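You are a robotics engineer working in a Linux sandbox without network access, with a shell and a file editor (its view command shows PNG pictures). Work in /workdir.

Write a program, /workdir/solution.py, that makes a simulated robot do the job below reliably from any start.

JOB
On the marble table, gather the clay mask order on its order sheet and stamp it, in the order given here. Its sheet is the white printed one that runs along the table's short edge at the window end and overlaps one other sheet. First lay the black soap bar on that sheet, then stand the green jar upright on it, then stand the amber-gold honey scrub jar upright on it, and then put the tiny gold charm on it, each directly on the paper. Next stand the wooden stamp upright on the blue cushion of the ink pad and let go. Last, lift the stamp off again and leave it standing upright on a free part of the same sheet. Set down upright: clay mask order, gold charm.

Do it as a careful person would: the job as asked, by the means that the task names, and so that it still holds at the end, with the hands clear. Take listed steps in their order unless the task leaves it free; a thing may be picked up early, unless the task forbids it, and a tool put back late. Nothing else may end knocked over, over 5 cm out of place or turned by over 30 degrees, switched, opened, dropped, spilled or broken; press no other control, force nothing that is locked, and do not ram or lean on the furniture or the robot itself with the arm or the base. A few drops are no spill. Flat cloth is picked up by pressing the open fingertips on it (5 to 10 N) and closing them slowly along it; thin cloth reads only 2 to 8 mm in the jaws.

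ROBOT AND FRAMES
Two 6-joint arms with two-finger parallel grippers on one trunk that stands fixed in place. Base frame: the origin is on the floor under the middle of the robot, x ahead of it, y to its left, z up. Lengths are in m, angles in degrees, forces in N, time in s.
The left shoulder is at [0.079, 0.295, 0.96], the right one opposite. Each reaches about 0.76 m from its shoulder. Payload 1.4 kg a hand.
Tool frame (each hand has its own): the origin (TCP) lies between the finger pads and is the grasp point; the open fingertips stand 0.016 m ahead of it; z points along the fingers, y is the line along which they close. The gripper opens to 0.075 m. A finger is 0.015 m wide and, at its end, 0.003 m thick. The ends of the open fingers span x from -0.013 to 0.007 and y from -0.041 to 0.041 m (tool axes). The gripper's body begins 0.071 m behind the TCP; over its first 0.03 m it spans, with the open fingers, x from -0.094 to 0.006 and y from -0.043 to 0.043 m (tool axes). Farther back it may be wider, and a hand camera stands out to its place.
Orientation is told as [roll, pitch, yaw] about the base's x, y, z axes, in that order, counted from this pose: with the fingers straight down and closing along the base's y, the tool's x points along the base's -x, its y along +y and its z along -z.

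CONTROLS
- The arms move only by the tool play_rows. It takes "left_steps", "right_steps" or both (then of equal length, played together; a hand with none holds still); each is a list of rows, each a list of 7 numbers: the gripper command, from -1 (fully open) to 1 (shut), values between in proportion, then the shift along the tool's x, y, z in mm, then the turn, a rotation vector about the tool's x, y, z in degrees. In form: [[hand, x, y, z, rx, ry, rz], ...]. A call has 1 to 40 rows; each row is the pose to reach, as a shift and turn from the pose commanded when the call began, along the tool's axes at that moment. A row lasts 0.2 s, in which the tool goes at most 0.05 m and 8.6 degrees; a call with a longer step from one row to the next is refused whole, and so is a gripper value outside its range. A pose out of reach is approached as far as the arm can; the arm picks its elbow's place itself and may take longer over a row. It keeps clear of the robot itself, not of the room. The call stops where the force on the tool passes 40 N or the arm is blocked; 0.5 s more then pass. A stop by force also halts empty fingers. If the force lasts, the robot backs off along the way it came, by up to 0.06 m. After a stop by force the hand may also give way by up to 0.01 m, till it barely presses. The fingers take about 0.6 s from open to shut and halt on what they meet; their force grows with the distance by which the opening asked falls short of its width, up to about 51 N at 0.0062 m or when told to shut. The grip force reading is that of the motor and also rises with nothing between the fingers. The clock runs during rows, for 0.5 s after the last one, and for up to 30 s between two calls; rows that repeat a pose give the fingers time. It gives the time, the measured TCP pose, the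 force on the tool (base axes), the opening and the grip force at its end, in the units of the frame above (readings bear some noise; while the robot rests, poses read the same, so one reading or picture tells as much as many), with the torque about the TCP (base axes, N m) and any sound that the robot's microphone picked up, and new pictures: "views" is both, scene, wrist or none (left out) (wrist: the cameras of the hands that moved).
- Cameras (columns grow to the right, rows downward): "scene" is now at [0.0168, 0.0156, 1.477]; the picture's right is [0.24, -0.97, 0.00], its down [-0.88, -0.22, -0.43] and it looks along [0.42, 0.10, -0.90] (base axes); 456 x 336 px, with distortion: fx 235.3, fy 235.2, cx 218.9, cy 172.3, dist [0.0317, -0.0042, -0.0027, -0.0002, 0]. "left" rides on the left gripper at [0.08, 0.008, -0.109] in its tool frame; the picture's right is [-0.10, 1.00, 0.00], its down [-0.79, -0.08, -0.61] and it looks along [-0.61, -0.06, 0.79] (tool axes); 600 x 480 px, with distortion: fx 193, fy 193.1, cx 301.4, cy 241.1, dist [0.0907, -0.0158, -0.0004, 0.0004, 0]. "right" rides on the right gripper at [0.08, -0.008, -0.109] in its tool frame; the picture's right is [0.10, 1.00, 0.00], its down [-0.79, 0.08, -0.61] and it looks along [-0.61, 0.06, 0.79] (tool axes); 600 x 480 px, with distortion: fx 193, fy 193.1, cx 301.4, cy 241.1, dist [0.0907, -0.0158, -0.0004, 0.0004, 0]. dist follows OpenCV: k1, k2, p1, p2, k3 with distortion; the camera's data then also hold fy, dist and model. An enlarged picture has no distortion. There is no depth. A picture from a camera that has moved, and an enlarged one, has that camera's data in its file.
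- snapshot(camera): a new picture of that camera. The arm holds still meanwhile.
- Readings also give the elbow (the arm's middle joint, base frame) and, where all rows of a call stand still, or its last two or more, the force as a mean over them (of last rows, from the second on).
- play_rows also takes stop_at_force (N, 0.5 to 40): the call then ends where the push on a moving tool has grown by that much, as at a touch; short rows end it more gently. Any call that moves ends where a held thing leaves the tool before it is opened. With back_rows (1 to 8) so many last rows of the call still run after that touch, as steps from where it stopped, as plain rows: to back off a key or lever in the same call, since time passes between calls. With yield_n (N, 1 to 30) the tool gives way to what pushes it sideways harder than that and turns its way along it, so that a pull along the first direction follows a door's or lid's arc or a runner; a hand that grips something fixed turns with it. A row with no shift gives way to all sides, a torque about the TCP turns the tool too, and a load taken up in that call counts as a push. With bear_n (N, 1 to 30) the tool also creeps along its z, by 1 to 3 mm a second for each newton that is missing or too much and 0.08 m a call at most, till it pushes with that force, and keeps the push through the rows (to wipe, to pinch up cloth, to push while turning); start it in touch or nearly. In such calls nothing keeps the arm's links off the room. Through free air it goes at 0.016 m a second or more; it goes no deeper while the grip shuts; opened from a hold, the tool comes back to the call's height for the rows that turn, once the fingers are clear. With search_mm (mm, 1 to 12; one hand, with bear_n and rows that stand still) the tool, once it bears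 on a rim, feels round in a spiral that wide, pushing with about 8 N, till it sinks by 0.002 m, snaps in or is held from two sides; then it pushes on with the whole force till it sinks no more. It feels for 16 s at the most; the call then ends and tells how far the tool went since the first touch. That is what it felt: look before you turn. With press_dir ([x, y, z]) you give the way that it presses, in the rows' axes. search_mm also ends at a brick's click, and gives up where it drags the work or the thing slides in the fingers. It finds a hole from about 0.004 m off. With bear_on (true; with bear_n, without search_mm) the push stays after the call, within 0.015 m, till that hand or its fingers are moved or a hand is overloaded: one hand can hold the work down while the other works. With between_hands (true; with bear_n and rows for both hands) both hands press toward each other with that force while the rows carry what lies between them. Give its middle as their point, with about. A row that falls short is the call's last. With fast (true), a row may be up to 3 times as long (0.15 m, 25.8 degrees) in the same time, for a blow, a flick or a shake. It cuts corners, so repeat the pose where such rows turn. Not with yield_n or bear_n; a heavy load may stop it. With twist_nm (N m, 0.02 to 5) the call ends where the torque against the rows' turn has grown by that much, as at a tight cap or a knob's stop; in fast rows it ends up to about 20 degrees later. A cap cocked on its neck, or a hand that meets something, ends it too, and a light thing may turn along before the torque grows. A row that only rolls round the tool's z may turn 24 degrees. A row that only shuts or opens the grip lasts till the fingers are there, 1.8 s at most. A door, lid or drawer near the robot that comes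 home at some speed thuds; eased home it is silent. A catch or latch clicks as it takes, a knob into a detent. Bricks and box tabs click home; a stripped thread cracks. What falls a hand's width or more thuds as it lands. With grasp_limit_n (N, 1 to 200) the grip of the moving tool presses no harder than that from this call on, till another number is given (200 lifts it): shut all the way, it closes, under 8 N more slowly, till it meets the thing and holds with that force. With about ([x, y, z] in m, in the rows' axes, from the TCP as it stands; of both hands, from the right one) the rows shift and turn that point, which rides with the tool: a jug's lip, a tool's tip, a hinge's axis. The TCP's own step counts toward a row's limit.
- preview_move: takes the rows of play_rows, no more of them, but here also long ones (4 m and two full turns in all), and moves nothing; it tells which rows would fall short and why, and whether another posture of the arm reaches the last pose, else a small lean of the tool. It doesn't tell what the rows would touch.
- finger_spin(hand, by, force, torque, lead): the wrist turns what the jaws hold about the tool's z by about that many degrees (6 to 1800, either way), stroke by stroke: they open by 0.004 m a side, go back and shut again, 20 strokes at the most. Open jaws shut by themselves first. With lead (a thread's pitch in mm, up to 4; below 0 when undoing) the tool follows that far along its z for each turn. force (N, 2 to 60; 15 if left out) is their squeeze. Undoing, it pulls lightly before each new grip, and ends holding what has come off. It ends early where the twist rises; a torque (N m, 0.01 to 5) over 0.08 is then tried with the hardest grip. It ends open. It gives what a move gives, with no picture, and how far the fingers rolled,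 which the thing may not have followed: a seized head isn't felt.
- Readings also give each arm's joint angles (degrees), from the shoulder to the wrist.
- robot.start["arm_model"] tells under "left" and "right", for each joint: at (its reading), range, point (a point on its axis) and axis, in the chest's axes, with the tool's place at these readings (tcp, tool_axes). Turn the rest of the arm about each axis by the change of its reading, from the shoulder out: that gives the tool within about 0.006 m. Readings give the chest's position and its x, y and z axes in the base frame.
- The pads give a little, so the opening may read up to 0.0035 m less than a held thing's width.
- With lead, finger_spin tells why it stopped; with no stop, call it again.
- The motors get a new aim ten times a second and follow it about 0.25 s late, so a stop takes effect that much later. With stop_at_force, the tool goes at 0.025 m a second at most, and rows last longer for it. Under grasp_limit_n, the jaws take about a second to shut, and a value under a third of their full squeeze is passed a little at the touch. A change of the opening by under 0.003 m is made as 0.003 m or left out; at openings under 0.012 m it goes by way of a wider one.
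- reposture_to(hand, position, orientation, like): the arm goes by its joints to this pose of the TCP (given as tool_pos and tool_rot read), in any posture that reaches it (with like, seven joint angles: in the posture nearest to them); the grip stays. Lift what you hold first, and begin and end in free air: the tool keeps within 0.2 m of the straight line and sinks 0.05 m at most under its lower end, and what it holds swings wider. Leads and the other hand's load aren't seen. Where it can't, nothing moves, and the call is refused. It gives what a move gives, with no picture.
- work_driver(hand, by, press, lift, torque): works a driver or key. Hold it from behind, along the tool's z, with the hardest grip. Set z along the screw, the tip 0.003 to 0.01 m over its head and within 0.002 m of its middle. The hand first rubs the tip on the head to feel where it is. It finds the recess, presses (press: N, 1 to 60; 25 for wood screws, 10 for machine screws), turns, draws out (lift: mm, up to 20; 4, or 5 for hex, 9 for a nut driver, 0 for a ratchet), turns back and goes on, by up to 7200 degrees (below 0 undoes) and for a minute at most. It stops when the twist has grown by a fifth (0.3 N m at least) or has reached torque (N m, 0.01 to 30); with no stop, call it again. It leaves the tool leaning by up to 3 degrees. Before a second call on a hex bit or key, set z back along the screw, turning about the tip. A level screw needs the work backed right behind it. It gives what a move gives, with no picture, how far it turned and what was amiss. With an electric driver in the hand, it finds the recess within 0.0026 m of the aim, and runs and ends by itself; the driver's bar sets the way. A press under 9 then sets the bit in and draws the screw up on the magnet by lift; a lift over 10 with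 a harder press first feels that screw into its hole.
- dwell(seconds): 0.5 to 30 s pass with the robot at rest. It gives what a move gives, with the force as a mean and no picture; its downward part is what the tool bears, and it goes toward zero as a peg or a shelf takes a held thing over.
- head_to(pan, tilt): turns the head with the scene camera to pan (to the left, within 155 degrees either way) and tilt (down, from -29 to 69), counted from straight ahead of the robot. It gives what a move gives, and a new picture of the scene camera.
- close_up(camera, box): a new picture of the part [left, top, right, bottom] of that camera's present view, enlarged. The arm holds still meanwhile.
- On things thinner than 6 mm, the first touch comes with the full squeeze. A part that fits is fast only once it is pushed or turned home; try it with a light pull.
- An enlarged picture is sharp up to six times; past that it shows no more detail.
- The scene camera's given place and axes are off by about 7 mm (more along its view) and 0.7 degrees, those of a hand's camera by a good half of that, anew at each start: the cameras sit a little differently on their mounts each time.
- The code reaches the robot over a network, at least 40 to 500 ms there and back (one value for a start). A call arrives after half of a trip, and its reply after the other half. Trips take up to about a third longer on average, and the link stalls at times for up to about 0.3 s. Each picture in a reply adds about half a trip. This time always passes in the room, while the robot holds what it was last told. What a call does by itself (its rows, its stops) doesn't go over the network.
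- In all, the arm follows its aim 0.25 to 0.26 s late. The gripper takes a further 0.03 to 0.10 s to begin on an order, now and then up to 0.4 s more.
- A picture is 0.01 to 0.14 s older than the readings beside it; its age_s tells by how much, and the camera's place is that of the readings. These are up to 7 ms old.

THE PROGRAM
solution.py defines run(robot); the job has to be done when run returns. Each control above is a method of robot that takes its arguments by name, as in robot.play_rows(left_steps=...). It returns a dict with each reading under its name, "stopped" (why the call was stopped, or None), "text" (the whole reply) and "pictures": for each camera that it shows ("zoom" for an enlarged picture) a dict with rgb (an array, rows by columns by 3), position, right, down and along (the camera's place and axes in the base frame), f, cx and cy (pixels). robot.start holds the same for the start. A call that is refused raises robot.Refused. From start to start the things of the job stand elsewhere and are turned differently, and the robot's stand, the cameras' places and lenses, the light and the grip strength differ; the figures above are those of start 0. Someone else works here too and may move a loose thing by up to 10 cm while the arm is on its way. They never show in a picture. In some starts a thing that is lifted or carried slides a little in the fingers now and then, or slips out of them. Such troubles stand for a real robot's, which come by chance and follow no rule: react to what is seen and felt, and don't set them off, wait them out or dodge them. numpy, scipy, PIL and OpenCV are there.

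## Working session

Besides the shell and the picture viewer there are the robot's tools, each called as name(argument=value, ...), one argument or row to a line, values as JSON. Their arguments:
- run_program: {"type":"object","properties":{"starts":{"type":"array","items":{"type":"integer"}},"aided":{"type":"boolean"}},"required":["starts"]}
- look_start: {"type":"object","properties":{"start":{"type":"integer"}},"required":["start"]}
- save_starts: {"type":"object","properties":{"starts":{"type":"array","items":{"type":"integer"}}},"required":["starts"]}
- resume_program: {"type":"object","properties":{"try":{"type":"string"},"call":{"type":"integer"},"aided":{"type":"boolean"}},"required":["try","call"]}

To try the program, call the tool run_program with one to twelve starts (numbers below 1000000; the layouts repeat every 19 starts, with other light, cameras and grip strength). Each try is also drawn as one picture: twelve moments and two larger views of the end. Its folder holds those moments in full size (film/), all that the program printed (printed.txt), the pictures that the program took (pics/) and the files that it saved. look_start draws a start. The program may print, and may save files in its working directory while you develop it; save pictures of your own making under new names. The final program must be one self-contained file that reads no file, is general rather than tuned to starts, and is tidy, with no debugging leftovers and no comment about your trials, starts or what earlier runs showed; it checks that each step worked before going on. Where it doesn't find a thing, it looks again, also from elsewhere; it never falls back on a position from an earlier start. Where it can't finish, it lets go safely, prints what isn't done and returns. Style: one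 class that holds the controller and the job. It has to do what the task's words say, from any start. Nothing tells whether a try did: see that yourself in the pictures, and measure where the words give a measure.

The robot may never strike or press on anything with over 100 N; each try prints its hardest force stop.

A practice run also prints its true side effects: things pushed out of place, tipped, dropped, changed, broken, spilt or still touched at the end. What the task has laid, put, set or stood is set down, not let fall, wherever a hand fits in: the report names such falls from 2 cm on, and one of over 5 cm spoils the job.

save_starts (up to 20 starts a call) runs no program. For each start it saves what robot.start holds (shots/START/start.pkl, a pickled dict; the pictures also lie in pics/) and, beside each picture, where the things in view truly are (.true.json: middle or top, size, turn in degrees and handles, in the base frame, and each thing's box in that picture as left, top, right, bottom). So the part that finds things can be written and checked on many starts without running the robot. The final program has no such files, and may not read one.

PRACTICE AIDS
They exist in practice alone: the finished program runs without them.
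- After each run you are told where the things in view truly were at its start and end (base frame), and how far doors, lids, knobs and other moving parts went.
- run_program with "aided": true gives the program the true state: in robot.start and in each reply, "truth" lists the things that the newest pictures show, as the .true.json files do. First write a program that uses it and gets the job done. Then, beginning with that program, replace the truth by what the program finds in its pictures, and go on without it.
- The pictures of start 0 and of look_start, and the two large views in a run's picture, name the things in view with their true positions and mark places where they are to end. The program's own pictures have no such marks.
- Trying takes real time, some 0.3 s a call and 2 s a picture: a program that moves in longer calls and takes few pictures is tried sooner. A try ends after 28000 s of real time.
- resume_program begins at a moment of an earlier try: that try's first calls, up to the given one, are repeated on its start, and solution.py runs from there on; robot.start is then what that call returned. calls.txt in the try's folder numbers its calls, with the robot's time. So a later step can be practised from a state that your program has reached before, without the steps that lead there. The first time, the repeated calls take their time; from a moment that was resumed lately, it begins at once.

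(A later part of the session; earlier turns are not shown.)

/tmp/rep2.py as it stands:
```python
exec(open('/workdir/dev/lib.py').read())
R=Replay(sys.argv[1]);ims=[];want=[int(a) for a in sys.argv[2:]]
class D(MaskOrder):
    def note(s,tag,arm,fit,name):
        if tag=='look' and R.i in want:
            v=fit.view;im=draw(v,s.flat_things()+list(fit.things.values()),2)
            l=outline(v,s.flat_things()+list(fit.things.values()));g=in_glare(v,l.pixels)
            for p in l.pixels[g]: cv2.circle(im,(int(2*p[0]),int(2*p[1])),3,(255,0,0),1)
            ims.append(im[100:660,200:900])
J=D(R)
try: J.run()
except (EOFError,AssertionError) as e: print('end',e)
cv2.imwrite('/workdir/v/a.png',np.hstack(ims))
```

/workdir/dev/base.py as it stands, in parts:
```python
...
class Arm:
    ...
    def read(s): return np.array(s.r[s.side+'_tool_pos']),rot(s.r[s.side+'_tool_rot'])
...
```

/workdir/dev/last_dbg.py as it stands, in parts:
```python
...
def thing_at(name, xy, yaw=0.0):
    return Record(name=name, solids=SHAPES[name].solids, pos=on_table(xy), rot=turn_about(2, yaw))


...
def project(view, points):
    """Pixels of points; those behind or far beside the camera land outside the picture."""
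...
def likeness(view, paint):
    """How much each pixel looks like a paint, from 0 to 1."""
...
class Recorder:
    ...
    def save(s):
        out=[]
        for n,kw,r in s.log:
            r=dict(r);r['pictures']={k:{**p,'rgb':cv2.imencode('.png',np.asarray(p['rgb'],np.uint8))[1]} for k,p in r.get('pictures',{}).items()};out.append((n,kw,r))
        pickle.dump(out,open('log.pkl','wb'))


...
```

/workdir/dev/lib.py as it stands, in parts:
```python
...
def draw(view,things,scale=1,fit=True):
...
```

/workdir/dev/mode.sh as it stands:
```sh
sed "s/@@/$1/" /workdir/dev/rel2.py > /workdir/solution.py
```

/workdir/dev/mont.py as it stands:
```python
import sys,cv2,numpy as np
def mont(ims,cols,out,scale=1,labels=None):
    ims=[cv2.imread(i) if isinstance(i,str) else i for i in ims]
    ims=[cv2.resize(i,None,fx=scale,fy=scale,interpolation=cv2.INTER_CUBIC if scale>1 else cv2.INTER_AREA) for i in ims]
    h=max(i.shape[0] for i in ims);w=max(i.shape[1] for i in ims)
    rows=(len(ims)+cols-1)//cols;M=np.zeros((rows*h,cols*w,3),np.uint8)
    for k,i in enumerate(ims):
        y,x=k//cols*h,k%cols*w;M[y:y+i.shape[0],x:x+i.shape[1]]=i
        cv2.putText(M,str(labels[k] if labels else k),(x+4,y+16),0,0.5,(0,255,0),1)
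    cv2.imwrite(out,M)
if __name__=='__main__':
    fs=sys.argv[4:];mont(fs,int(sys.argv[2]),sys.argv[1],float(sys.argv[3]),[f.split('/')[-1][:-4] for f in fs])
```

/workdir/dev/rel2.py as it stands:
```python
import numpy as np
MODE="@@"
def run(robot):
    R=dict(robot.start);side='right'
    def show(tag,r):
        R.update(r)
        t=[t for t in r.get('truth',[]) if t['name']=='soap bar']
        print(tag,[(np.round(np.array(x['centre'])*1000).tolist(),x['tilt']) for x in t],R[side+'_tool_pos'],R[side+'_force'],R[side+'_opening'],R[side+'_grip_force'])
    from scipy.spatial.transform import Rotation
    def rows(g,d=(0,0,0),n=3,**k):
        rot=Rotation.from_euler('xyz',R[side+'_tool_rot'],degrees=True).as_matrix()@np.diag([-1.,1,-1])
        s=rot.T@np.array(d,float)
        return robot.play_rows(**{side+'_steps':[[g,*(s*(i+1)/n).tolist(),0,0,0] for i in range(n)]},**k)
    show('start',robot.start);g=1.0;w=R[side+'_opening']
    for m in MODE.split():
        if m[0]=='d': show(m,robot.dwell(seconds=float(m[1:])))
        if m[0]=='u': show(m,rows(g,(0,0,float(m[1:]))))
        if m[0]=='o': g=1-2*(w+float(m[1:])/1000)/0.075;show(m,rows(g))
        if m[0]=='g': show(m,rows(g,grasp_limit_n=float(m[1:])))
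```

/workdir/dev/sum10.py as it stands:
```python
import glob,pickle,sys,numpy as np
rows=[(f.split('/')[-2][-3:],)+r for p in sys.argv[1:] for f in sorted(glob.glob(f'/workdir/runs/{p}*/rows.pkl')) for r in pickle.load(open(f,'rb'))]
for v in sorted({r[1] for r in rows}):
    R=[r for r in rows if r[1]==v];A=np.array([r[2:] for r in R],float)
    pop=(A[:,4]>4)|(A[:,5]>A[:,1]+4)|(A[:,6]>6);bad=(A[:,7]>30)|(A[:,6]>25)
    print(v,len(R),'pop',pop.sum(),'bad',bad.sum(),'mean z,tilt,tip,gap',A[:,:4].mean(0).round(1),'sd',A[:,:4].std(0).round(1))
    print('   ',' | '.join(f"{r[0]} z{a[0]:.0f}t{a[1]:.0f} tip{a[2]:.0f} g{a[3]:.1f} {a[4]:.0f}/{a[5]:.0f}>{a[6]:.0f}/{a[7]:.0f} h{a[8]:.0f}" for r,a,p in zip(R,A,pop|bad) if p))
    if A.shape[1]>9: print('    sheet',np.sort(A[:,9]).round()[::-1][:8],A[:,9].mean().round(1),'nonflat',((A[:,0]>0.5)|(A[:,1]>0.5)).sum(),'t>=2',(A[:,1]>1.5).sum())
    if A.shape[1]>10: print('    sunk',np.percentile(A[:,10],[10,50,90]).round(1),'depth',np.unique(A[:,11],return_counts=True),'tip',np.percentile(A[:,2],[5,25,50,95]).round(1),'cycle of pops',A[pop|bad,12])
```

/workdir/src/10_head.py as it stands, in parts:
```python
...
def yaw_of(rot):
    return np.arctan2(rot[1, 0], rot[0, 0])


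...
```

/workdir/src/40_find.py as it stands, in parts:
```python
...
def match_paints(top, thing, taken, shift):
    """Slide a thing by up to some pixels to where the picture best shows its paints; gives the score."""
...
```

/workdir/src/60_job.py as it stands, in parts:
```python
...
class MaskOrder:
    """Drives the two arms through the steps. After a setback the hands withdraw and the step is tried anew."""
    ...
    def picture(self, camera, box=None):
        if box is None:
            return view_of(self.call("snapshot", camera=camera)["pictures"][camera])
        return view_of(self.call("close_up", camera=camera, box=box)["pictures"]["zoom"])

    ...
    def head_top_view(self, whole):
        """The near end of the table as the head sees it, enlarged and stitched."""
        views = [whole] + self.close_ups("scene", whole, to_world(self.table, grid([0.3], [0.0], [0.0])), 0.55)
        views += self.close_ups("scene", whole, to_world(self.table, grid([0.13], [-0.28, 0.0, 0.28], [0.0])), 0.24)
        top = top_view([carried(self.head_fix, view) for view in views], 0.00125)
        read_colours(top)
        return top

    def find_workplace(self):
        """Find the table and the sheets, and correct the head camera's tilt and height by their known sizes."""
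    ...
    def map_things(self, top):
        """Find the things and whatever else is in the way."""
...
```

run_program(
  starts=[221,222,223,224,227,228,230,231,232,234,235,243],
  aided=true,
)

```text
start 221: the program ran to its end; ended at 583 s after 303 calls; force stops 0; side effects: none; picture: runs/087_start221/film.png
truly, at the start (base frame, m): soap bar middle [0.712, -0.252, 0.772], turned 60.0 degrees; clay mask order sheet middle [0.599, 0.056, 0.76], its own corners [[0.571, 0.236, 0.76], [0.42, 0.09, 0.76], [0.626, -0.123, 0.76], [0.777, 0.022, 0.76]], 100% lying open; clay mask jar middle [0.495, -0.057, 0.784], turned -135.0 degrees; scrub jar middle [0.431, 0.007, 0.786], turned -135.0 degrees; rubber stamp middle [0.448, 0.255, 0.798], turned -92.0 degrees; ink pad top [0.349, 0.146, 0.774], turned -135.0 degrees; ink pad middle [0.374, 0.12, 0.768], turned -135.0 degrees; jar lid middle [0.431, 0.007, 0.809], turned -135.0 degrees; jar lid middle [0.495, -0.057, 0.805], turned -135.0 degrees; jar lid middle [0.491, 0.371, 0.807], turned -120.0 degrees; cream jar middle [0.491, 0.371, 0.785], turned -120.0 degrees
truly, at the end (base frame, m): soap bar middle [0.658, -0.039, 0.772], turned 49.0 degrees; clay mask order sheet middle [0.618, 0.033, 0.76], its own corners [[0.57, 0.208, 0.76], [0.436, 0.046, 0.76], [0.666, -0.142, 0.76], [0.799, 0.02, 0.76]], 100% lying open; clay mask jar middle [0.495, -0.057, 0.784], turned -135.0 degrees; scrub jar middle [0.431, 0.007, 0.786], turned -135.0 degrees; small gold charm middle [0.576, -0.153, 0.769], turned 102.0 degrees; rubber stamp middle [0.448, 0.255, 0.798], turned -92.0 degrees; ink pad top [0.349, 0.145, 0.774], turned -136.0 degrees; jar lid middle [0.491, 0.371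, 0.807], turned -120.0 degrees; cream jar middle [0.491, 0.371, 0.785], turned -120.0 degrees
14

start 222: the program ran to its end; ended at 575 s after 300 calls; force stops 0; side effects: none; picture: runs/087_start222/film.png
truly, at the start (base frame, m): soap bar middle [0.638, -0.256, 0.772], turned -93.0 degrees; clay mask order sheet middle [0.563, 0.021, 0.76], its own corners [[0.536, 0.201, 0.76], [0.385, 0.055, 0.76], [0.591, -0.159, 0.76], [0.742, -0.013, 0.76]], 100% lying open; clay mask jar middle [0.46, -0.092, 0.784], turned -135.0 degrees; scrub jar middle [0.396, -0.028, 0.786], turned -135.0 degrees; small gold charm middle [0.542, -0.151, 0.769], turned 60.0 degrees; rubber stamp middle [0.432, 0.158, 0.798], turned -120.0 degrees; ink pad top [0.32, 0.086, 0.774], turned 50.0 degrees; ink pad middle [0.292, 0.109, 0.768], turned 50.0 degrees; jar lid middle [0.396, -0.028, 0.809], turned -135.0 degrees; jar lid middle [0.456, 0.336, 0.807], turned -120.0 degrees; jar lid middle [0.46, -0.092, 0.805], turned -135.0 degrees; cream jar middle [0.456, 0.336, 0.785], turned -120.0 degrees
truly, at the end (base frame, m): soap bar middle [0.596, -0.071, 0.772], turned -130.0 degrees; clay mask order sheet middle [0.573, 0.051, 0.76], its own corners [[0.567, 0.232, 0.76], [0.4, 0.106, 0.76], [0.579, -0.131, 0.76], [0.746, -0.005, 0.76]], 100% lying open; clay mask jar middle [0.46, -0.092, 0.784], turned -135.0 degrees; scrub jar middle [0.396, -0.028, 0.786], turned -135.0 degrees; small gold charm middle [0.542, -0.151, 0.769], turned 60.0 degrees; rubber stamp middle [0.432, 0.158, 0.798], turned -120.0 degrees; ink pad top [0.32, 0.086, 0.774], turned 50.0 degrees; jar lid middle [0.456, 0.336, 0.807], turned -120.0 degrees; cream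 jar middle [0.456, 0.336, 0.785], turned -120.0 degrees
14

start 223: the program ran to its end; ended at 160 s after 86 calls; force stops 0; side effects: soap bar tipped; soap bar was let fall 4 cm into its place; picture: runs/087_start223/film.png
truly, at the start (base frame, m): soap bar middle [0.69, -0.313, 0.772], turned 134.0 degrees; clay mask order sheet middle [0.599, -0.014, 0.76], its own corners [[0.571, 0.165, 0.76], [0.42, 0.02, 0.76], [0.626, -0.194, 0.76], [0.777, -0.048, 0.76]], 100% lying open; clay mask jar middle [0.495, -0.127, 0.784], turned -135.0 degrees; scrub jar middle [0.431, -0.064, 0.786], turned -135.0 degrees; rubber stamp middle [0.416, 0.25, 0.798], turned 125.0 degrees; ink pad top [0.244, 0.153, 0.774], turned -105.0 degrees; ink pad middle [0.279, 0.144, 0.768], turned -105.0 degrees; jar lid middle [0.431, -0.064, 0.809], turned -135.0 degrees; jar lid middle [0.491, 0.301, 0.807], turned -120.0 degrees; cream jar middle [0.491, 0.301, 0.785], turned -120.0 degrees; jar lid middle [0.495, -0.127, 0.805], turned -135.0 degrees
truly, at the end (base frame, m): soap bar middle [0.605, -0.071, 0.788], turned 151.0 degrees; clay mask order sheet middle [0.598, -0.014, 0.76], its own corners [[0.565, 0.165, 0.76], [0.419, 0.014, 0.76], [0.632, -0.193, 0.76], [0.778, -0.042, 0.76]], 100% lying open; clay mask jar middle [0.495, -0.127, 0.784], turned -135.0 degrees; scrub jar middle [0.431, -0.064, 0.786], turned -135.0 degrees; small gold charm middle [0.701, -0.18, 0.769], turned 96.0 degrees; rubber stamp middle [0.416, 0.25, 0.798], turned 125.0 degrees; ink pad top [0.244, 0.153, 0.774], turned -105.0 degrees; jar lid middle [0.491, 0.301, 0.807], turned -120.0 degrees; cream jar middle [0.491, 0.301, 0.785], turned -120.0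 degrees; ink pad middle [0.279, 0.144, 0.768], turned -105.0 degrees
2

start 224: the program ran to its end; ended at 526 s after 290 calls; force stops 0; side effects: order was pushed out of place; picture: runs/087_start224/film.png
truly, at the start (base frame, m): soap bar middle [0.692, -0.232, 0.772], turned -114.0 degrees; clay mask order sheet middle [0.634, 0.021, 0.76], its own corners [[0.607, 0.201, 0.76], [0.455, 0.055, 0.76], [0.662, -0.159, 0.76], [0.813, -0.013, 0.76]], 100% lying open; clay mask jar middle [0.53, -0.092, 0.784], turned -135.0 degrees; scrub jar middle [0.467, -0.028, 0.786], turned -135.0 degrees; rubber stamp middle [0.448, 0.248, 0.798], turned -1.0 degrees; ink pad top [0.343, 0.102, 0.774], turned -9.0 degrees; ink pad middle [0.349, 0.138, 0.768], turned -9.0 degrees; jar lid middle [0.467, -0.028, 0.809], turned -135.0 degrees; jar lid middle [0.527, 0.336, 0.807], turned -120.0 degrees; cream jar middle [0.527, 0.336, 0.785], turned -120.0 degrees; jar lid middle [0.53, -0.092, 0.805], turned -135.0 degrees
truly, at the end (base frame, m): soap bar middle [0.666, -0.075, 0.772], turned -134.0 degrees; clay mask order sheet middle [0.604, 0.076, 0.76], its own corners [[0.633, 0.256, 0.76], [0.444, 0.163, 0.76], [0.575, -0.103, 0.76], [0.764, -0.01, 0.76]], 100% lying open; clay mask jar middle [0.53, -0.092, 0.784], turned -135.0 degrees; scrub jar middle [0.467, -0.028, 0.786], turned -135.0 degrees; small gold charm middle [0.614, -0.201, 0.769], turned 81.0 degrees; rubber stamp middle [0.448, 0.248, 0.798], turned -1.0 degrees; ink pad top [0.343, 0.102, 0.774], turned -9.0 degrees; jar lid middle [0.527, 0.336, 0.807], turned -120.0 degrees; cream jar middle [0.527, 0.336, 0.785], turned -120.0 degrees
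14

start 227: the program ran to its end; ended at 549 s after 287 calls; force stops 0; side effects: none; picture: runs/087_start227/film.png
truly, at the start (base frame, m): soap bar middle [0.528, -0.204, 0.772], turned -104.0 degrees; clay mask order sheet middle [0.663, 0.016, 0.76], its own corners [[0.771, 0.163, 0.76], [0.561, 0.167, 0.76], [0.555, -0.13, 0.76], [0.765, -0.134, 0.76]], 100% lying open; clay mask jar middle [0.51, 0.01, 0.784], turned 180.0 degrees; scrub jar middle [0.51, 0.1, 0.786], turned 180.0 degrees; small gold charm middle [0.546, -0.103, 0.769], turned -133.0 degrees; rubber stamp middle [0.661, 0.315, 0.798], turned 21.0 degrees; ink pad top [0.5, 0.292, 0.774], turned -89.0 degrees; jar lid middle [0.51, 0.1, 0.809], turned 180.0 degrees; ink pad middle [0.536, 0.293, 0.768], turned -89.0 degrees; jar lid middle [0.51, 0.01, 0.805], turned 180.0 degrees
truly, at the end (base frame, m): soap bar middle [0.622, -0.055, 0.772], turned -117.0 degrees; clay mask order sheet middle [0.649, 0.02, 0.761], its own corners [[0.804, 0.115, 0.76], [0.612, 0.198, 0.767], [0.494, -0.074, 0.76], [0.687, -0.158, 0.76]], 100% lying open; clay mask jar middle [0.509, 0.01, 0.784], turned -180.0 degrees; scrub jar middle [0.51, 0.1, 0.786], turned 180.0 degrees; small gold charm middle [0.519, -0.087, 0.77], turned -148.0 degrees; rubber stamp middle [0.661, 0.315, 0.798], turned 21.0 degrees; ink pad top [0.5, 0.292, 0.774], turned -89.0 degrees; ink pad middle [0.536, 0.293, 0.768], turned -89.0 degrees
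14

start 228: the program ran to its end; ended at 709 s after 335 calls; force stops 0; side effects: none; picture: runs/087_start228/film.png
truly, at the start (base frame, m): soap bar middle [0.608, -0.16, 0.772], turned -173.0 degrees; clay mask order sheet middle [0.563, 0.092, 0.76], its own corners [[0.536, 0.272, 0.76], [0.385, 0.126, 0.76], [0.591, -0.088, 0.76], [0.742, 0.058, 0.76]], 100% lying open; clay mask jar middle [0.46, -0.021, 0.784], turned -135.0 degrees; scrub jar middle [0.396, 0.043, 0.786], turned -135.0 degrees; small gold charm middle [0.663, -0.045, 0.769], turned -175.0 degrees; rubber stamp middle [0.45, 0.252, 0.798], turned -35.0 degrees; ink pad top [0.347, 0.137, 0.774], turned 53.0 degrees; ink pad middle [0.318, 0.158, 0.768], turned 53.0 degrees; jar lid middle [0.46, -0.021, 0.805], turned -135.0 degrees; jar lid middle [0.396, 0.043, 0.809], turned -135.0 degrees; jar lid middle [0.456, 0.407, 0.807], turned -120.0 degrees; cream jar middle [0.456, 0.407, 0.785], turned -120.0 degrees
truly, at the end (base frame, m): soap bar middle [0.61, -0.024, 0.772], turned -131.0 degrees; clay mask order sheet middle [0.59, 0.054, 0.761], its own corners [[0.558, 0.233, 0.76], [0.41, 0.083, 0.76], [0.622, -0.125, 0.764], [0.769, 0.024, 0.763]], 100% lying open; clay mask jar middle [0.46, -0.021, 0.784], turned -135.0 degrees; scrub jar middle [0.396, 0.043, 0.786], turned -135.0 degrees; rubber stamp middle [0.45, 0.252, 0.798], turned -35.0 degrees; ink pad top [0.347, 0.137, 0.774], turned 53.0 degrees; jar lid middle [0.456, 0.407, 0.807], turned -120.0 degrees; cream jar middle [0.456, 0.407, 0.785], turned -120.0 degrees; ink pad middle [0.318, 0.158, 0.768], turned 53.0 degrees
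14

start 230: the program ran to its end; ended at 286 s after 153 calls; force stops 0; side effects: soap bar tipped; picture: runs/087_start230/film.png
truly, at the start (base frame, m): soap bar middle [0.664, -0.206, 0.772], turned -65.0 degrees; clay mask order sheet middle [0.599, 0.056, 0.76], its own corners [[0.571, 0.236, 0.76], [0.42, 0.09, 0.76], [0.626, -0.123, 0.76], [0.777, 0.022, 0.76]], 100% lying open; clay mask jar middle [0.495, -0.057, 0.784], turned -135.0 degrees; scrub jar middle [0.431, 0.007, 0.786], turned -135.0 degrees; small gold charm middle [0.573, -0.12, 0.769], turned 159.0 degrees; rubber stamp middle [0.467, 0.273, 0.798], turned -117.0 degrees; ink pad top [0.335, 0.133, 0.774], turned -139.0 degrees; ink pad middle [0.359, 0.106, 0.768], turned -139.0 degrees; jar lid middle [0.431, 0.007, 0.809], turned -135.0 degrees; jar lid middle [0.495, -0.057, 0.805], turned -135.0 degrees; jar lid middle [0.491, 0.371, 0.807], turned -120.0 degrees; cream jar middle [0.491, 0.371, 0.785], turned -120.0 degrees
truly, at the end (base frame, m): soap bar middle [0.58, 0.012, 0.788], turned -82.0 degrees; clay mask order sheet middle [0.604, 0.025, 0.76], its own corners [[0.596, 0.206, 0.76], [0.43, 0.077, 0.76], [0.612, -0.157, 0.76], [0.778, -0.028, 0.76]], 100% lying open; clay mask jar middle [0.495, -0.057, 0.784], turned -135.0 degrees; scrub jar middle [0.431, 0.007, 0.786], turned -135.0 degrees; small gold charm middle [0.573, -0.12, 0.769], turned 159.0 degrees; rubber stamp middle [0.467, 0.273, 0.798], turned -117.0 degrees; ink pad top [0.336, 0.131, 0.774], turned -141.0 degrees; jar lid middle [0.491, 0.371, 0.807], turned -120.0 degrees; cream jar middle [0.491, 0.371, 0.785], turned -120.0 degrees
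6

start 231: the program ran to its end; ended at 534 s after 280 calls; force stops 0; side effects: none; picture: runs/087_start231/film.png
truly, at the start (base frame, m): soap bar middle [0.72, -0.178, 0.772], turned 8.0 degrees; clay mask order sheet middle [0.634, 0.092, 0.76], its own corners [[0.607, 0.272, 0.76], [0.455, 0.126, 0.76], [0.662, -0.088, 0.76], [0.813, 0.058, 0.76]], 100% lying open; clay mask jar middle [0.53, -0.021, 0.784], turned -135.0 degrees; scrub jar middle [0.467, 0.043, 0.786], turned -135.0 degrees; small gold charm middle [0.629, -0.113, 0.769], turned -108.0 degrees; rubber stamp middle [0.449, 0.303, 0.798], turned 62.0 degrees; ink pad top [0.371, 0.23, 0.774], turned -145.0 degrees; ink pad middle [0.392, 0.201, 0.768], turned -145.0 degrees; jar lid middle [0.467, 0.043, 0.809], turned -135.0 degrees; jar lid middle [0.527, 0.407, 0.807], turned -120.0 degrees; cream jar middle [0.527, 0.407, 0.785], turned -120.0 degrees; jar lid middle [0.53, -0.021, 0.805], turned -135.0 degrees
truly, at the end (base frame, m): soap bar middle [0.678, 0.009, 0.772], turned 44.0 degrees; clay mask order sheet middle [0.647, 0.078, 0.76], its own corners [[0.603, 0.255, 0.76], [0.466, 0.096, 0.76], [0.691, -0.098, 0.76], [0.828, 0.061, 0.76]], 100% lying open; clay mask jar middle [0.53, -0.021, 0.784], turned -135.0 degrees; scrub jar middle [0.467, 0.043, 0.786], turned -135.0 degrees; small gold charm middle [0.629, -0.113, 0.769], turned -108.0 degrees; rubber stamp middle [0.449, 0.303, 0.798], turned 62.0 degrees; ink pad top [0.371, 0.23, 0.774], turned -145.0 degrees; jar lid middle [0.527, 0.407, 0.807], turned -120.0 degrees; cream jar middle [0.527, 0.407, 0.785], turned -120.0 degrees; ink pad middle [0.392, 0.201, 0.768], turned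 -145.0 degrees
14

start 232: the program ran to its end; ended at 450 s after 221 calls; force stops 0; side effects: soap bar tipped; picture: runs/087_start232/film.png
truly, at the start (base frame, m): soap bar middle [0.655, -0.261, 0.772], turned 16.0 degrees; clay mask order sheet middle [0.599, -0.014, 0.76], its own corners [[0.571, 0.165, 0.76], [0.42, 0.02, 0.76], [0.626, -0.194, 0.76], [0.777, -0.048, 0.76]], 100% lying open; clay mask jar middle [0.495, -0.127, 0.784], turned -135.0 degrees; scrub jar middle [0.431, -0.064, 0.786], turned -135.0 degrees; small gold charm middle [0.591, -0.211, 0.769], turned 27.0 degrees; rubber stamp middle [0.44, 0.136, 0.798], turned 131.0 degrees; ink pad top [0.286, 0.147, 0.774], turned -149.0 degrees; ink pad middle [0.304, 0.116, 0.768], turned -149.0 degrees; jar lid middle [0.431, -0.064, 0.809], turned -135.0 degrees; jar lid middle [0.495, -0.127, 0.805], turned -135.0 degrees; jar lid middle [0.491, 0.301, 0.807], turned -120.0 degrees; cream jar middle [0.491, 0.301, 0.785], turned -120.0 degrees
truly, at the end (base frame, m): soap bar middle [0.533, 0.016, 0.8], turned 105.0 degrees; clay mask order sheet middle [0.608, -0.031, 0.76], its own corners [[0.561, 0.145, 0.76], [0.427, -0.017, 0.76], [0.656, -0.206, 0.76], [0.79, -0.044, 0.76]], 100% lying open; clay mask jar middle [0.495, -0.127, 0.784], turned -135.0 degrees; scrub jar middle [0.431, -0.064, 0.786], turned -135.0 degrees; small gold charm middle [0.591, -0.211, 0.769], turned 27.0 degrees; rubber stamp middle [0.44, 0.136, 0.798], turned 131.0 degrees; ink pad top [0.286, 0.147, 0.774], turned -149.0 degrees; jar lid middle [0.491, 0.301, 0.807], turned -120.0 degrees; cream jar middle [0.491, 0.301, 0.785], turned -120.0 degrees; ink pad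 middle [0.304, 0.116, 0.768], turned -149.0 degrees
9

start 234: the program ran to its end; ended at 116 s after 56 calls; force stops 0; side effects: soap bar tipped; picture: runs/087_start234/film.png
truly, at the start (base frame, m): soap bar middle [0.651, -0.211, 0.772], turned 15.0 degrees; clay mask order sheet middle [0.599, 0.056, 0.76], its own corners [[0.571, 0.236, 0.76], [0.42, 0.09, 0.76], [0.626, -0.123, 0.76], [0.777, 0.022, 0.76]], 100% lying open; clay mask jar middle [0.495, -0.057, 0.784], turned -135.0 degrees; scrub jar middle [0.431, 0.007, 0.786], turned -135.0 degrees; small gold charm middle [0.57, -0.116, 0.769], turned 100.0 degrees; rubber stamp middle [0.455, 0.203, 0.798], turned -85.0 degrees; ink pad top [0.331, 0.151, 0.774], turned -146.0 degrees; ink pad middle [0.351, 0.121, 0.768], turned -146.0 degrees; jar lid middle [0.431, 0.007, 0.809], turned -135.0 degrees; jar lid middle [0.491, 0.371, 0.807], turned -120.0 degrees; cream jar middle [0.491, 0.371, 0.785], turned -120.0 degrees; jar lid middle [0.495, -0.057, 0.805], turned -135.0 degrees
truly, at the end (base frame, m): soap bar middle [0.655, 0.005, 0.788], turned 63.0 degrees; clay mask order sheet middle [0.599, 0.057, 0.76], its own corners [[0.571, 0.236, 0.76], [0.42, 0.09, 0.76], [0.627, -0.123, 0.76], [0.778, 0.023, 0.76]], 100% lying open; clay mask jar middle [0.495, -0.057, 0.784], turned -135.0 degrees; scrub jar middle [0.431, 0.007, 0.786], turned -135.0 degrees; small gold charm middle [0.57, -0.116, 0.769], turned 100.0 degrees; rubber stamp middle [0.455, 0.203, 0.798], turned -85.0 degrees; ink pad top [0.331, 0.151, 0.774], turned -146.0 degrees; jar lid middle [0.491, 0.371, 0.807], turned -120.0 degrees; cream jar middle [0.491, 0.371, 0.785],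 turned -120.0 degrees
1

start 235: the program ran to its end; ended at 561 s after 309 calls; force stops 0; side effects: soap bar tipped; picture: runs/087_start235/film.png
truly, at the start (base frame, m): soap bar middle [0.506, -0.24, 0.772], turned -39.0 degrees; clay mask order sheet middle [0.663, 0.016, 0.76], its own corners [[0.771, 0.163, 0.76], [0.561, 0.167, 0.76], [0.555, -0.13, 0.76], [0.765, -0.134, 0.76]], 100% lying open; clay mask jar middle [0.51, 0.01, 0.784], turned 180.0 degrees; scrub jar middle [0.51, 0.1, 0.786], turned 180.0 degrees; small gold charm middle [0.514, -0.124, 0.769], turned 69.0 degrees; rubber stamp middle [0.663, 0.288, 0.798], turned -142.0 degrees; ink pad top [0.519, 0.244, 0.774], turned -10.0 degrees; jar lid middle [0.51, 0.1, 0.809], turned 180.0 degrees; jar lid middle [0.51, 0.01, 0.805], turned 180.0 degrees; ink pad middle [0.525, 0.28, 0.768], turned -10.0 degrees
truly, at the end (base frame, m): soap bar middle [0.643, 0.1, 0.772], turned 59.0 degrees; clay mask order sheet middle [0.682, 0.014, 0.76], its own corners [[0.749, 0.183, 0.76], [0.545, 0.134, 0.76], [0.616, -0.155, 0.76], [0.82, -0.105, 0.76]], 100% lying open; clay mask jar middle [0.51, 0.01, 0.784], turned 180.0 degrees; scrub jar middle [0.51, 0.1, 0.786], turned 180.0 degrees; small gold charm middle [0.514, -0.124, 0.769], turned 69.0 degrees; rubber stamp middle [0.663, 0.288, 0.798], turned -142.0 degrees; ink pad top [0.519, 0.244, 0.774], turned -10.0 degrees
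14

start 243: the program ran to its end; ended at 514 s after 284 calls; force stops 0; side effects: order was pushed out of place; picture: runs/087_start243/film.png
truly, at the start (base frame, m): soap bar middle [0.692, -0.232, 0.772], turned -114.0 degrees; clay mask order sheet middle [0.634, 0.021, 0.76], its own corners [[0.607, 0.201, 0.76], [0.455, 0.055, 0.76], [0.662, -0.159, 0.76], [0.813, -0.013, 0.76]], 100% lying open; clay mask jar middle [0.53, -0.092, 0.784], turned -135.0 degrees; scrub jar middle [0.467, -0.028, 0.786], turned -135.0 degrees; rubber stamp middle [0.448, 0.248, 0.798], turned -1.0 degrees; ink pad top [0.343, 0.102, 0.774], turned -9.0 degrees; ink pad middle [0.349, 0.138, 0.768], turned -9.0 degrees; jar lid middle [0.467, -0.028, 0.809], turned -135.0 degrees; jar lid middle [0.527, 0.336, 0.807], turned -120.0 degrees; jar lid middle [0.53, -0.092, 0.805], turned -135.0 degrees; cream jar middle [0.527, 0.336, 0.785], turned -120.0 degrees
truly, at the end (base frame, m): soap bar middle [0.657, -0.066, 0.772], turned -135.0 degrees; clay mask order sheet middle [0.6, 0.078, 0.76], its own corners [[0.642, 0.255, 0.76], [0.447, 0.177, 0.76], [0.558, -0.099, 0.761], [0.753, -0.021, 0.76]], 100% lying open; clay mask jar middle [0.53, -0.092, 0.784], turned -135.0 degrees; scrub jar middle [0.467, -0.028, 0.786], turned -135.0 degrees; small gold charm middle [0.614, -0.201, 0.769], turned 81.0 degrees; rubber stamp middle [0.448, 0.248, 0.798], turned -1.0 degrees; ink pad top [0.343, 0.102, 0.774], turned -9.0 degrees; jar lid middle [0.527, 0.336, 0.807], turned -120.0 degrees; cream jar middle [0.527, 0.336, 0.785], turned -120.0 degrees
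14
```

```bash
cd /workdir; cp dev/solution_v079.py solution.py; python3 dev/sum10.py 087
```

```text
C 130 pop 13 bad 5 mean z,tilt,tip,gap [1.  0.9 3.4 5. ] sd [1.3 1.1 3.8 0.1]
    221 z3t5 tip14 g5.1 17/0>17/5 h52 | 222 z7t4 tip11 g4.8 8/0>8/4 h50 | 223 z2t3 tip5 g5.1 52/90>52/87 h49 | 227 z1t2 tip0 g5.1 19/60>15/2 h50 | 230 z4t1 tip9 g5.2 4/0>4/1 h42 | 230 z0t0 tip2 g4.8 36/90>37/90 h41 | 231 z8t1 tip8 g4.8 18/0>18/1 h48 | 232 z1t2 tip-1 g5.0 38/90>37/88 h36 | 234 z1t2 tip4 g5.0 57/90>57/88 h42 | 235 z8t2 tip9 g5.1 8/0>8/2 h35 | 235 z0t0 tip1 g5.1 1/0>10/0 h47 | 235 z1t1 tip7 g5.3 11/29>5/179 h50 | 243 z1t2 tip0 g5.0 5/0>5/2 h51
    sheet [34. 25. 24. 22. 19. 19. 19. 17.] 6.2 nonflat 84 t>=2 31
    sunk [-0.4  0.2  1.3] depth (array([-2., -1.,  0.,  1.,  2.,  3.,  4.,  6.,  7.]), array([ 1,  4, 66, 40, 14,  1,  1,  1,  2])) tip [-0.9  0.4  2.2 11. ] cycle of pops [ 0.  0.  1. 13.  0.  5. 13.  8.  0.  3. 10. 11.  3.]
```

```bash
cd /workdir; cat >> dev/rel2.py <<'EOF'
        if m[0]=='s': g=1.0;show(m,rows(g,grasp_limit_n=float(m[1:])))
EOF
bash dev/mode.sh "s1 d1 o-8 s2 d1 o-8 s3 d1 o-8 s5 d1 o-8 s1 u30 d5"
```

```text
(no output)
```

resume_program(
  try="079_start243",
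  call=37,
  aided=true,
)

```text
start 243: the program ran to its end; ended at 107 s after 15 calls; force stops 0; side effects: soap bar is still touched; picture: runs/088_start243/film.png
truly, at the start (base frame, m): soap bar middle [0.692, -0.232, 0.772], turned -114.0 degrees; clay mask order sheet middle [0.634, 0.021, 0.76], its own corners [[0.607, 0.201, 0.76], [0.455, 0.055, 0.76], [0.662, -0.159, 0.76], [0.813, -0.013, 0.76]], 100% lying open; clay mask jar middle [0.53, -0.092, 0.784], turned -135.0 degrees; scrub jar middle [0.467, -0.028, 0.786], turned -135.0 degrees; rubber stamp middle [0.448, 0.248, 0.798], turned -1.0 degrees; ink pad top [0.343, 0.102, 0.774], turned -9.0 degrees; ink pad middle [0.349, 0.138, 0.768], turned -9.0 degrees; jar lid middle [0.467, -0.028, 0.809], turned -135.0 degrees; jar lid middle [0.527, 0.336, 0.807], turned -120.0 degrees; jar lid middle [0.53, -0.092, 0.805], turned -135.0 degrees; cream jar middle [0.527, 0.336, 0.785], turned -120.0 degrees
truly, at the end (base frame, m): soap bar middle [0.682, -0.232, 0.778], turned -121.0 degrees; clay mask order sheet middle [0.634, 0.021, 0.76], its own corners [[0.607, 0.201, 0.76], [0.455, 0.055, 0.76], [0.662, -0.159, 0.76], [0.813, -0.013, 0.76]], 100% lying open; clay mask jar middle [0.53, -0.092, 0.784], turned -135.0 degrees; scrub jar middle [0.467, -0.028, 0.786], turned -135.0 degrees; small gold charm middle [0.614, -0.201, 0.769], turned 81.0 degrees; rubber stamp middle [0.448, 0.248, 0.798], turned -1.0 degrees; ink pad top [0.343, 0.102, 0.774], turned -9.0 degrees; jar lid middle [0.53, -0.092, 0.805], turned -135.0 degrees; packed mailer middle [0.926, -0.196, 0.782], turned -135.0 degrees; jar lid middle [0.467, -0.028, 0.809], turned -135.0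 degrees; bath salts order sheet middle [0.785, 0.09, 0.76], its own corners [[0.751, -0.089, 0.76], [0.965, 0.117, 0.76], [0.819, 0.268, 0.76], [0.605, 0.062, 0.76]], 100% lying open; jar lid middle [0.527, 0.336, 0.807], turned -120.0 degrees; cream jar middle [0.527, 0.336, 0.785], turned -120.0 degrees
start [([692.0, -232.0, 772.0], 0)] [0.694, -0.2243, 0.7845] [3.4, -0.8, -0.5] 0.075 0.1
s1 [([690.0, -231.0, 772.0], 0)] [0.6936, -0.224, 0.7824] [-1.6, 0.1, -0.3] 0.0602 0.6
d1 [([690.0, -231.0, 772.0], 0)] [0.6936, -0.224, 0.7824] [-1.7, 0.6, 0.1] 0.0602 1.0
o-8 [([690.0, -231.0, 772.0], 0)] [0.6945, -0.2249, 0.7829] [-1.0, -0.9, 1.0] 0.0672 0.0
s2 [([690.0, -232.0, 772.0], 0)] [0.6936, -0.2247, 0.7834] [-1.7, -0.5, 0.0] 0.056 2.8
d1 [([690.0, -232.0, 772.0], 0)] [0.6937, -0.2247, 0.7834] [-0.6, 0.4, 0.4] 0.056 3.0
o-8 [([690.0, -232.0, 772.0], 0)] [0.6937, -0.2246, 0.7834] [1.3, -0.3, 0.3] 0.067 0.0
s3 [([690.0, -231.0, 772.0], 0)] [0.6937, -0.2247, 0.7834] [0.3, 0.6, -0.1] 0.056 6.7
d1 [([690.0, -231.0, 772.0], 0)] [0.6937, -0.2247, 0.7834] [1.4, 0.0, -0.1] 0.056 6.2
o-8 [([690.0, -231.0, 772.0], 0)] [0.6937, -0.2246, 0.7834] [1.0, -0.6, 0.4] 0.0668 0.1
s5 [([690.0, -231.0, 772.0], 0)] [0.6939, -0.2237, 0.7831] [-0.8, 0.3, -0.3] 0.056 6.2
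d1 [([690.0, -231.0, 772.0], 0)] [0.6939, -0.2237, 0.7831] [-1.0, 0.2, 0.7] 0.056 6.9
o-8 [([690.0, -231.0, 772.0], 0)] [0.6939, -0.2247, 0.7831] [0.2, 0.9, -0.3] 0.0668 0.0
s1 [([689.0, -231.0, 772.0], 0)] [0.6939, -0.225, 0.7829] [-5.0, -0.4, 1.4] 0.056 5.9
u30 [([681.0, -232.0, 778.0], 2)] [0.6863, -0.2249, 0.7901] [0.7, -1.5, -3.2] 0.0558 5.2
d5 [([682.0, -232.0, 778.0], 2)] [0.6865, -0.2248, 0.7908] [2.7, 0.7, -3.9] 0.0558 5.3
```

```bash
cd /workdir; cp dev/solution_v079.py solution.py; ls runs/079_start243/pics/*.png | xargs -n1 basename | grep -v zoom | tr '\n' ' '; python3 - <<'EOF'
from PIL import Image
fs=['082_left','097_left','099_left','102_left','113_zoom','114_zoom']
ims=[Image.open(f'runs/079_start243/pics/{f}.png').convert('RGB').resize((600,480)) for f in fs]
W=Image.new('RGB',(1800,960))
for i,im in enumerate(ims): W.paste(im,((i%3)*600,(i//3)*480))
W.save('v/m243.png')
EOF
```

```text
000_left.png 000_right.png 000_scene.png 006_scene.png 013_left.png 015_left.png 018_left.png 023_right.png 025_right.png 028_right.png 031_scene.png 038_right.png 040_right.png 046_right.png 051_right.png 070_scene.png 077_right.png 082_left.png 086_scene.png 093_right.png 097_left.png 099_left.png 102_left.png 112_scene.png 118_right.png 121_right.png 123_right.png 125_right.png 127_right.png 131_left.png 133_left.png 137_right.png 139_right.png 143_left.png 145_left.png 147_left.png 151_right.png 153_right.png 159_right.png 163_right.png 180_scene.png 186_left.png 188_left.png 192_left.png 197_left.png 208_scene.png 214_left.png 216_left.png 220_left.png 226_left.png 237_scene.png 243_right.png 245_right.png 251_right.png 254_right.png 257_right.png 260_right.png 263_right.png 266_right.png 270_right.png 274_right.png 277_right.png 286_scene.png 292_right.png 294_right.png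 298_right.png 301_right.png 306_right.png 309_right.png 313_right.png 318_right.png 329_scene.png 335_left.png 337_left.png 341_left.png 345_left.png 357_scene.png 363_left.png 365_left.png 369_left.png 373_left.png 385_scene.png 
```

View /workdir/v/m243.png

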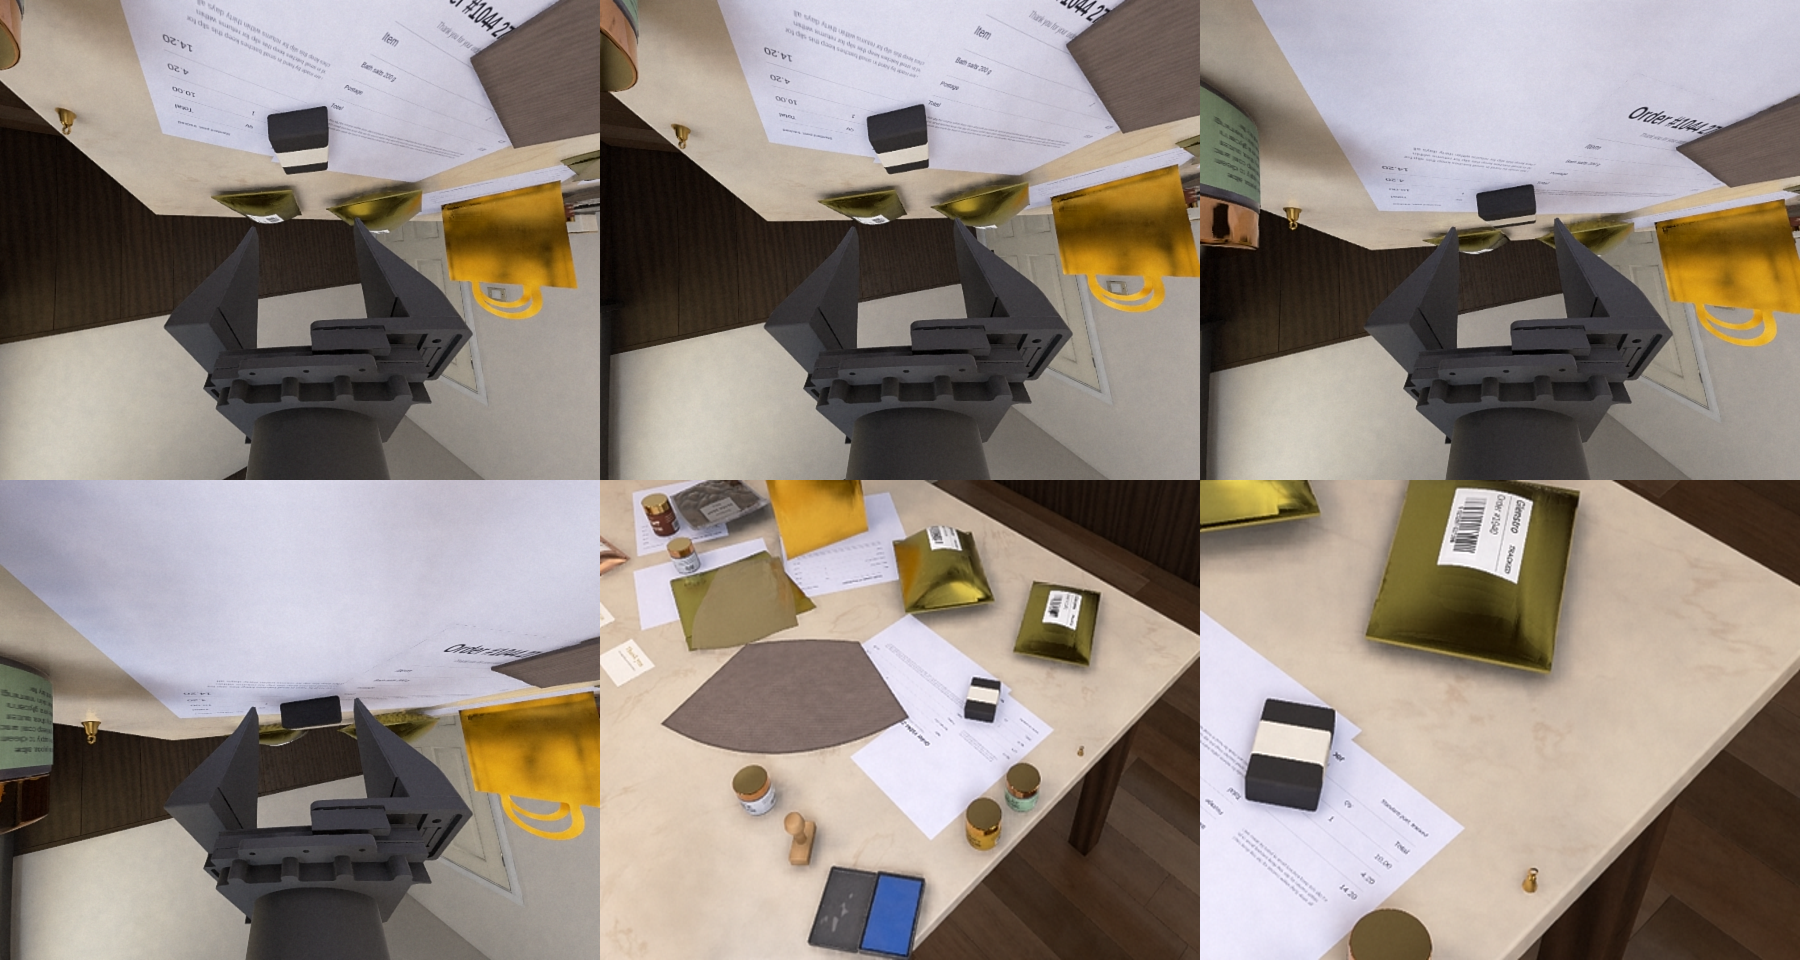

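```bash
cd /workdir; cat dev/lib.py; cat dev/rec.py; cat dev/rep2.py; cat dev/dbg.py; cat runs/079_start243/pics/071_zoom.json
```

```text
import glob,pickle,sys,time
for _f in sorted(glob.glob('/workdir/src/[0-9]*.py')): exec(compile(open(_f).read(),_f,'exec'))
sys.path.insert(0,'/workdir/dev')
from mont import mont
np.set_printoptions(precision=4,suppress=True,linewidth=200)
def draw(view,things,scale=1,fit=True):
    im=np.clip(view.rgb[...,::-1],0,255).astype(np.uint8).copy()
    im[view.blind>0]=im[view.blind>0]//2+np.array([40,0,0],np.uint8)
    im=cv2.resize(im,None,fx=scale,fy=scale,interpolation=cv2.INTER_CUBIC)
    line=outline(view,things)
    if len(line.points):
        off,seen=edge_offsets(view,line,3)
        for p,o,s in zip(line.pixels,off,seen):
            q=((p+0.5)*scale-0.5)*8
            cv2.circle(im,(int(q[0]),int(q[1])),6,(0,255,0) if s and abs(o)<1.2 else (0,0,255),-1,cv2.LINE_AA,3)
    return im
TRUE={'soap bar':'soap','clay mask jar':'green jar','scrub jar':'amber jar','cream jar':'cream jar','small gold charm':'charm','rubber stamp':'stamp','ink pad':'ink pad','clay mask order sheet':'order sheet'}
def truth_of(replies):
    T={}
    for r in replies:
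        for t in r.get('truth',[]):
            n=TRUE.get(t['name'])
            if n=='ink pad':
                if 'top' in t: T[n]=(np.array(t['top']),t['yaw'])
            elif n: T[n]=(np.array(t['centre']),t.get('yaw',0))
    return T
def load_log(run):
    log=pickle.load(open(f'/workdir/runs/{run}/log.pkl','rb'))
    for n,kw,r in log:
        for p in r.get('pictures',{}).values(): p['rgb']=cv2.imdecode(p['rgb'],1)
    return log
class Replay:
    class Refused(Exception): pass
    def __init__(s,run): s.log=load_log(run);s.start=s.log[0][2];s.i=0
    def __getattr__(s,name):
        def f(**kw):
            s.i+=1
            if s.i>=len(s.log): raise EOFError
            n,k,r=s.log[s.i];assert n==name,(s.i,n,name);return r
        return f
    def truth(s,upto=None): return truth_of([r for _,_,r in s.log[:upto]])
import pickle,time,traceback
np.set_printoptions(precision=2,suppress=True,linewidth=220)
class Recorder:
    def __init__(s,robot): s.robot=robot;s.start=robot.start;s.Refused=robot.Refused;s.i=0;s.log=[('start',{},robot.start)]
    def __getattr__(s,name):
        def f(**kw):
            r=getattr(s.robot,name)(**kw);s.log.append((name,kw,r));s.i+=1;return r
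        return f
    def save(s):
        out=[]
        for n,kw,r in s.log:
            r=dict(r);r['pictures']={k:{**p,'rgb':cv2.imencode('.png',np.asarray(p['rgb'],np.uint8))[1]} for k,p in r.get('pictures',{}).items()};out.append((n,kw,r))
        pickle.dump(out,open('log.pkl','wb'))
exec(open('/workdir/dev/lib.py').read())
src=open('/workdir/dev/dbg.py').read();exec(src[:src.index('def run(')])
R=Replay(sys.argv[1]);J=Debug(R)
try: J.run()
except (EOFError,AssertionError) as e: print('end',e)
print('\n'.join(l[:220] for l in J.lines if any(k in l for k in sys.argv[2:])))
import sys
SHOTS=False
class Debug(MaskOrder):
    lines=[]
    def say(s,*a): s.lines.append(f"[{getattr(s.robot,'i',len(s.robot.log)-1)}] "+' '.join(str(x) for x in a))
    def note(s,tag,arm,x,name):
        R=s.reading;d=arm and arm.side
        if tag=='plan':
            z=x.grip_rot[:,2];s.say('PLAN',name,d,'cost',round(float(x.cost),1),'tilt',round(np.degrees(np.arccos(-z[2]))),'to',x.place[:2]*1000)
        elif tag=='map':
            s.say('MAP',' '.join(f"{k[:5]}({1000*t.pos[0]:.0f},{1000*t.pos[1]:.0f} {t.score:.2f} {x.support[k]:.1f})" for k,t in s.things.items()),f"sheet {x.support['order sheet']:.1f}")
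        elif tag=='search':
            s.say(' search',name and (name.name,name.pos*1000,round(float(name.score),2)))
        elif tag=='look':
            s.say(' look',round(x.share,2),np.degrees(x.twist[:3]).round(1),(x.twist[3:]*1000).round(1),' '.join(f"{k[:5]} {v:.1f}/{x.points[k]}" for k,v in x.support.items() if x.points[k]),((x.things[name].pos-s.things[name].pos)[:2]*1000).round(1) if name in s.things else '')
        elif tag=='text': s.say(' ',x)
        else:
            s.say(' ',tag,name,((s.tool(arm).pos-x)*1000).round(1),'F',R[d+'_force'],'w',R[d+'_opening'],R[d+'_grip_force'])
            if SHOTS and tag in('at','grip','down','open'): s.robot.close_up(camera=d,box=[200,160,400,320])
def run(robot):
    robot=Recorder(robot);J=Debug(robot)
    try: J.run()
    except Exception: traceback.print_exc(file=sys.stdout)
    robot.save();open('notes.txt','w').write('\n'.join(J.lines)+'\n')
{"position": [0.0342, 0.0001, 1.4931], "right": [0.0009, -1.0, 0.0], "down": [-0.7872, -0.0007, -0.6166], "along": [0.6166, 0.0006, -0.7872], "f": 407.8, "cx": 280.6, "cy": 189.7, "age_s": 0.078}
```

```bash
cd /workdir; cat > dev/frompics.py <<'EOF'
"rebuild head top views from a run's pics/ folder"
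exec(open('/workdir/dev/lib.py').read())
import json,os
from PIL import Image
def pic(run,n):
    d=json.load(open(f'/workdir/runs/{run}/pics/{n}.json'));d['rgb']=np.array(Image.open(f'/workdir/runs/{run}/pics/{n}.png').convert('RGB'));return d
def surveys(run):
    names=sorted(os.path.basename(f)[:-4] for f in glob.glob(f'/workdir/runs/{run}/pics/*.png'))
    return [names[i:i+5] for i,n in enumerate(names) if n.endswith('scene') and n[:3]!='000']
class Fake:
    Refused=KeyError
    def __init__(s,run): s.run=run
    def load(s,names): s.q=list(names)
    def nxt(s,k): return {'pictures':{k:pic(s.run,s.q.pop(0))}}
    def head_to(s,**k): return s.nxt('scene')
    def snapshot(s,**k): return s.nxt('scene')
    def close_up(s,**k): return s.nxt('zoom')
def job(run):
    J=MaskOrder.__new__(MaskOrder);J.robot=Fake(run);J.reading={};J.table=J.mat=None;J.sheets=[];J.things={};J.last_seen={};J.clutter=[];J.head_fix=Record(pos=np.zeros(3),rot=np.eye(3))
    S=surveys(run);J.robot.load(S[0]);J.map_things(J.find_workplace());return J,S
def top_of(J,names):
    J.robot.load(names);return J.head_top_view(J.picture('scene'))
def show(J): print(' '.join(f"{k[:5]}({1000*t.pos[0]:.0f},{1000*t.pos[1]:.0f},{np.degrees(yaw_of(t.rot)):.0f} {t.score:.2f} {t.support:.2f})" for k,t in J.things.items()))
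EOF
cat > dev/t20.py <<'EOF'
exec(open('/workdir/dev/frompics.py').read())
J,S=job('079_start243');show(J)
top=top_of(J,S[2]);J.things['soap']=thing_at('soap',[0.65,-0.074],np.radians(-134));J.map_things(top);show(J)
t=thing_at('soap',[0.719,-0.031],np.radians(-13));tk=np.zeros_like(top.blind)
print(match_paints(top,t,tk,6),t.pos)
c=project(top,t.pos).astype(int);sl=np.s_[c[1]-110:c[1]+110,c[0]-110:c[0]+110]
ims=[draw(top,list(J.things.values()))[sl]]+[cv2.cvtColor((255*likeness(top,p)[sl]).astype(np.uint8),cv2.COLOR_GRAY2BGR) for p in ('black','band','plain')]
cv2.imwrite('v/a.png',cv2.resize(np.hstack(ims),None,fx=2,fy=2))
print(top.colours[c[1]-16,c[0]-2],top.colours[c[1]+50,c[0]-30])
EOF
python3 dev/t20.py
```

```text
ink p(340,108,-9 0.88 0.79) green(527,-85,-1 0.92 0.86) amber(463,-22,-0 0.93 0.82) cream(521,343,-0 0.94 0.96) soap(689,-224,66 0.94 0.99) stamp(442,255,1 0.92 0.89) charm(612,-193,0 0.86 1.00)
ink p(340,108,-9 1.13 0.78) green(527,-85,-2 1.25 0.86) amber(464,-22,-2 1.20 0.78) cream(521,343,1 1.28 0.93) soap(715,-24,168 0.82 0.96) stamp(442,255,2 1.24 0.88) charm(612,-193,0 1.19 1.00)
0.813536 [ 0.7153 -0.0247  0.76  ]
[0.1093 0.0773 0.0364] [0.139  0.2327 0.0662]
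```

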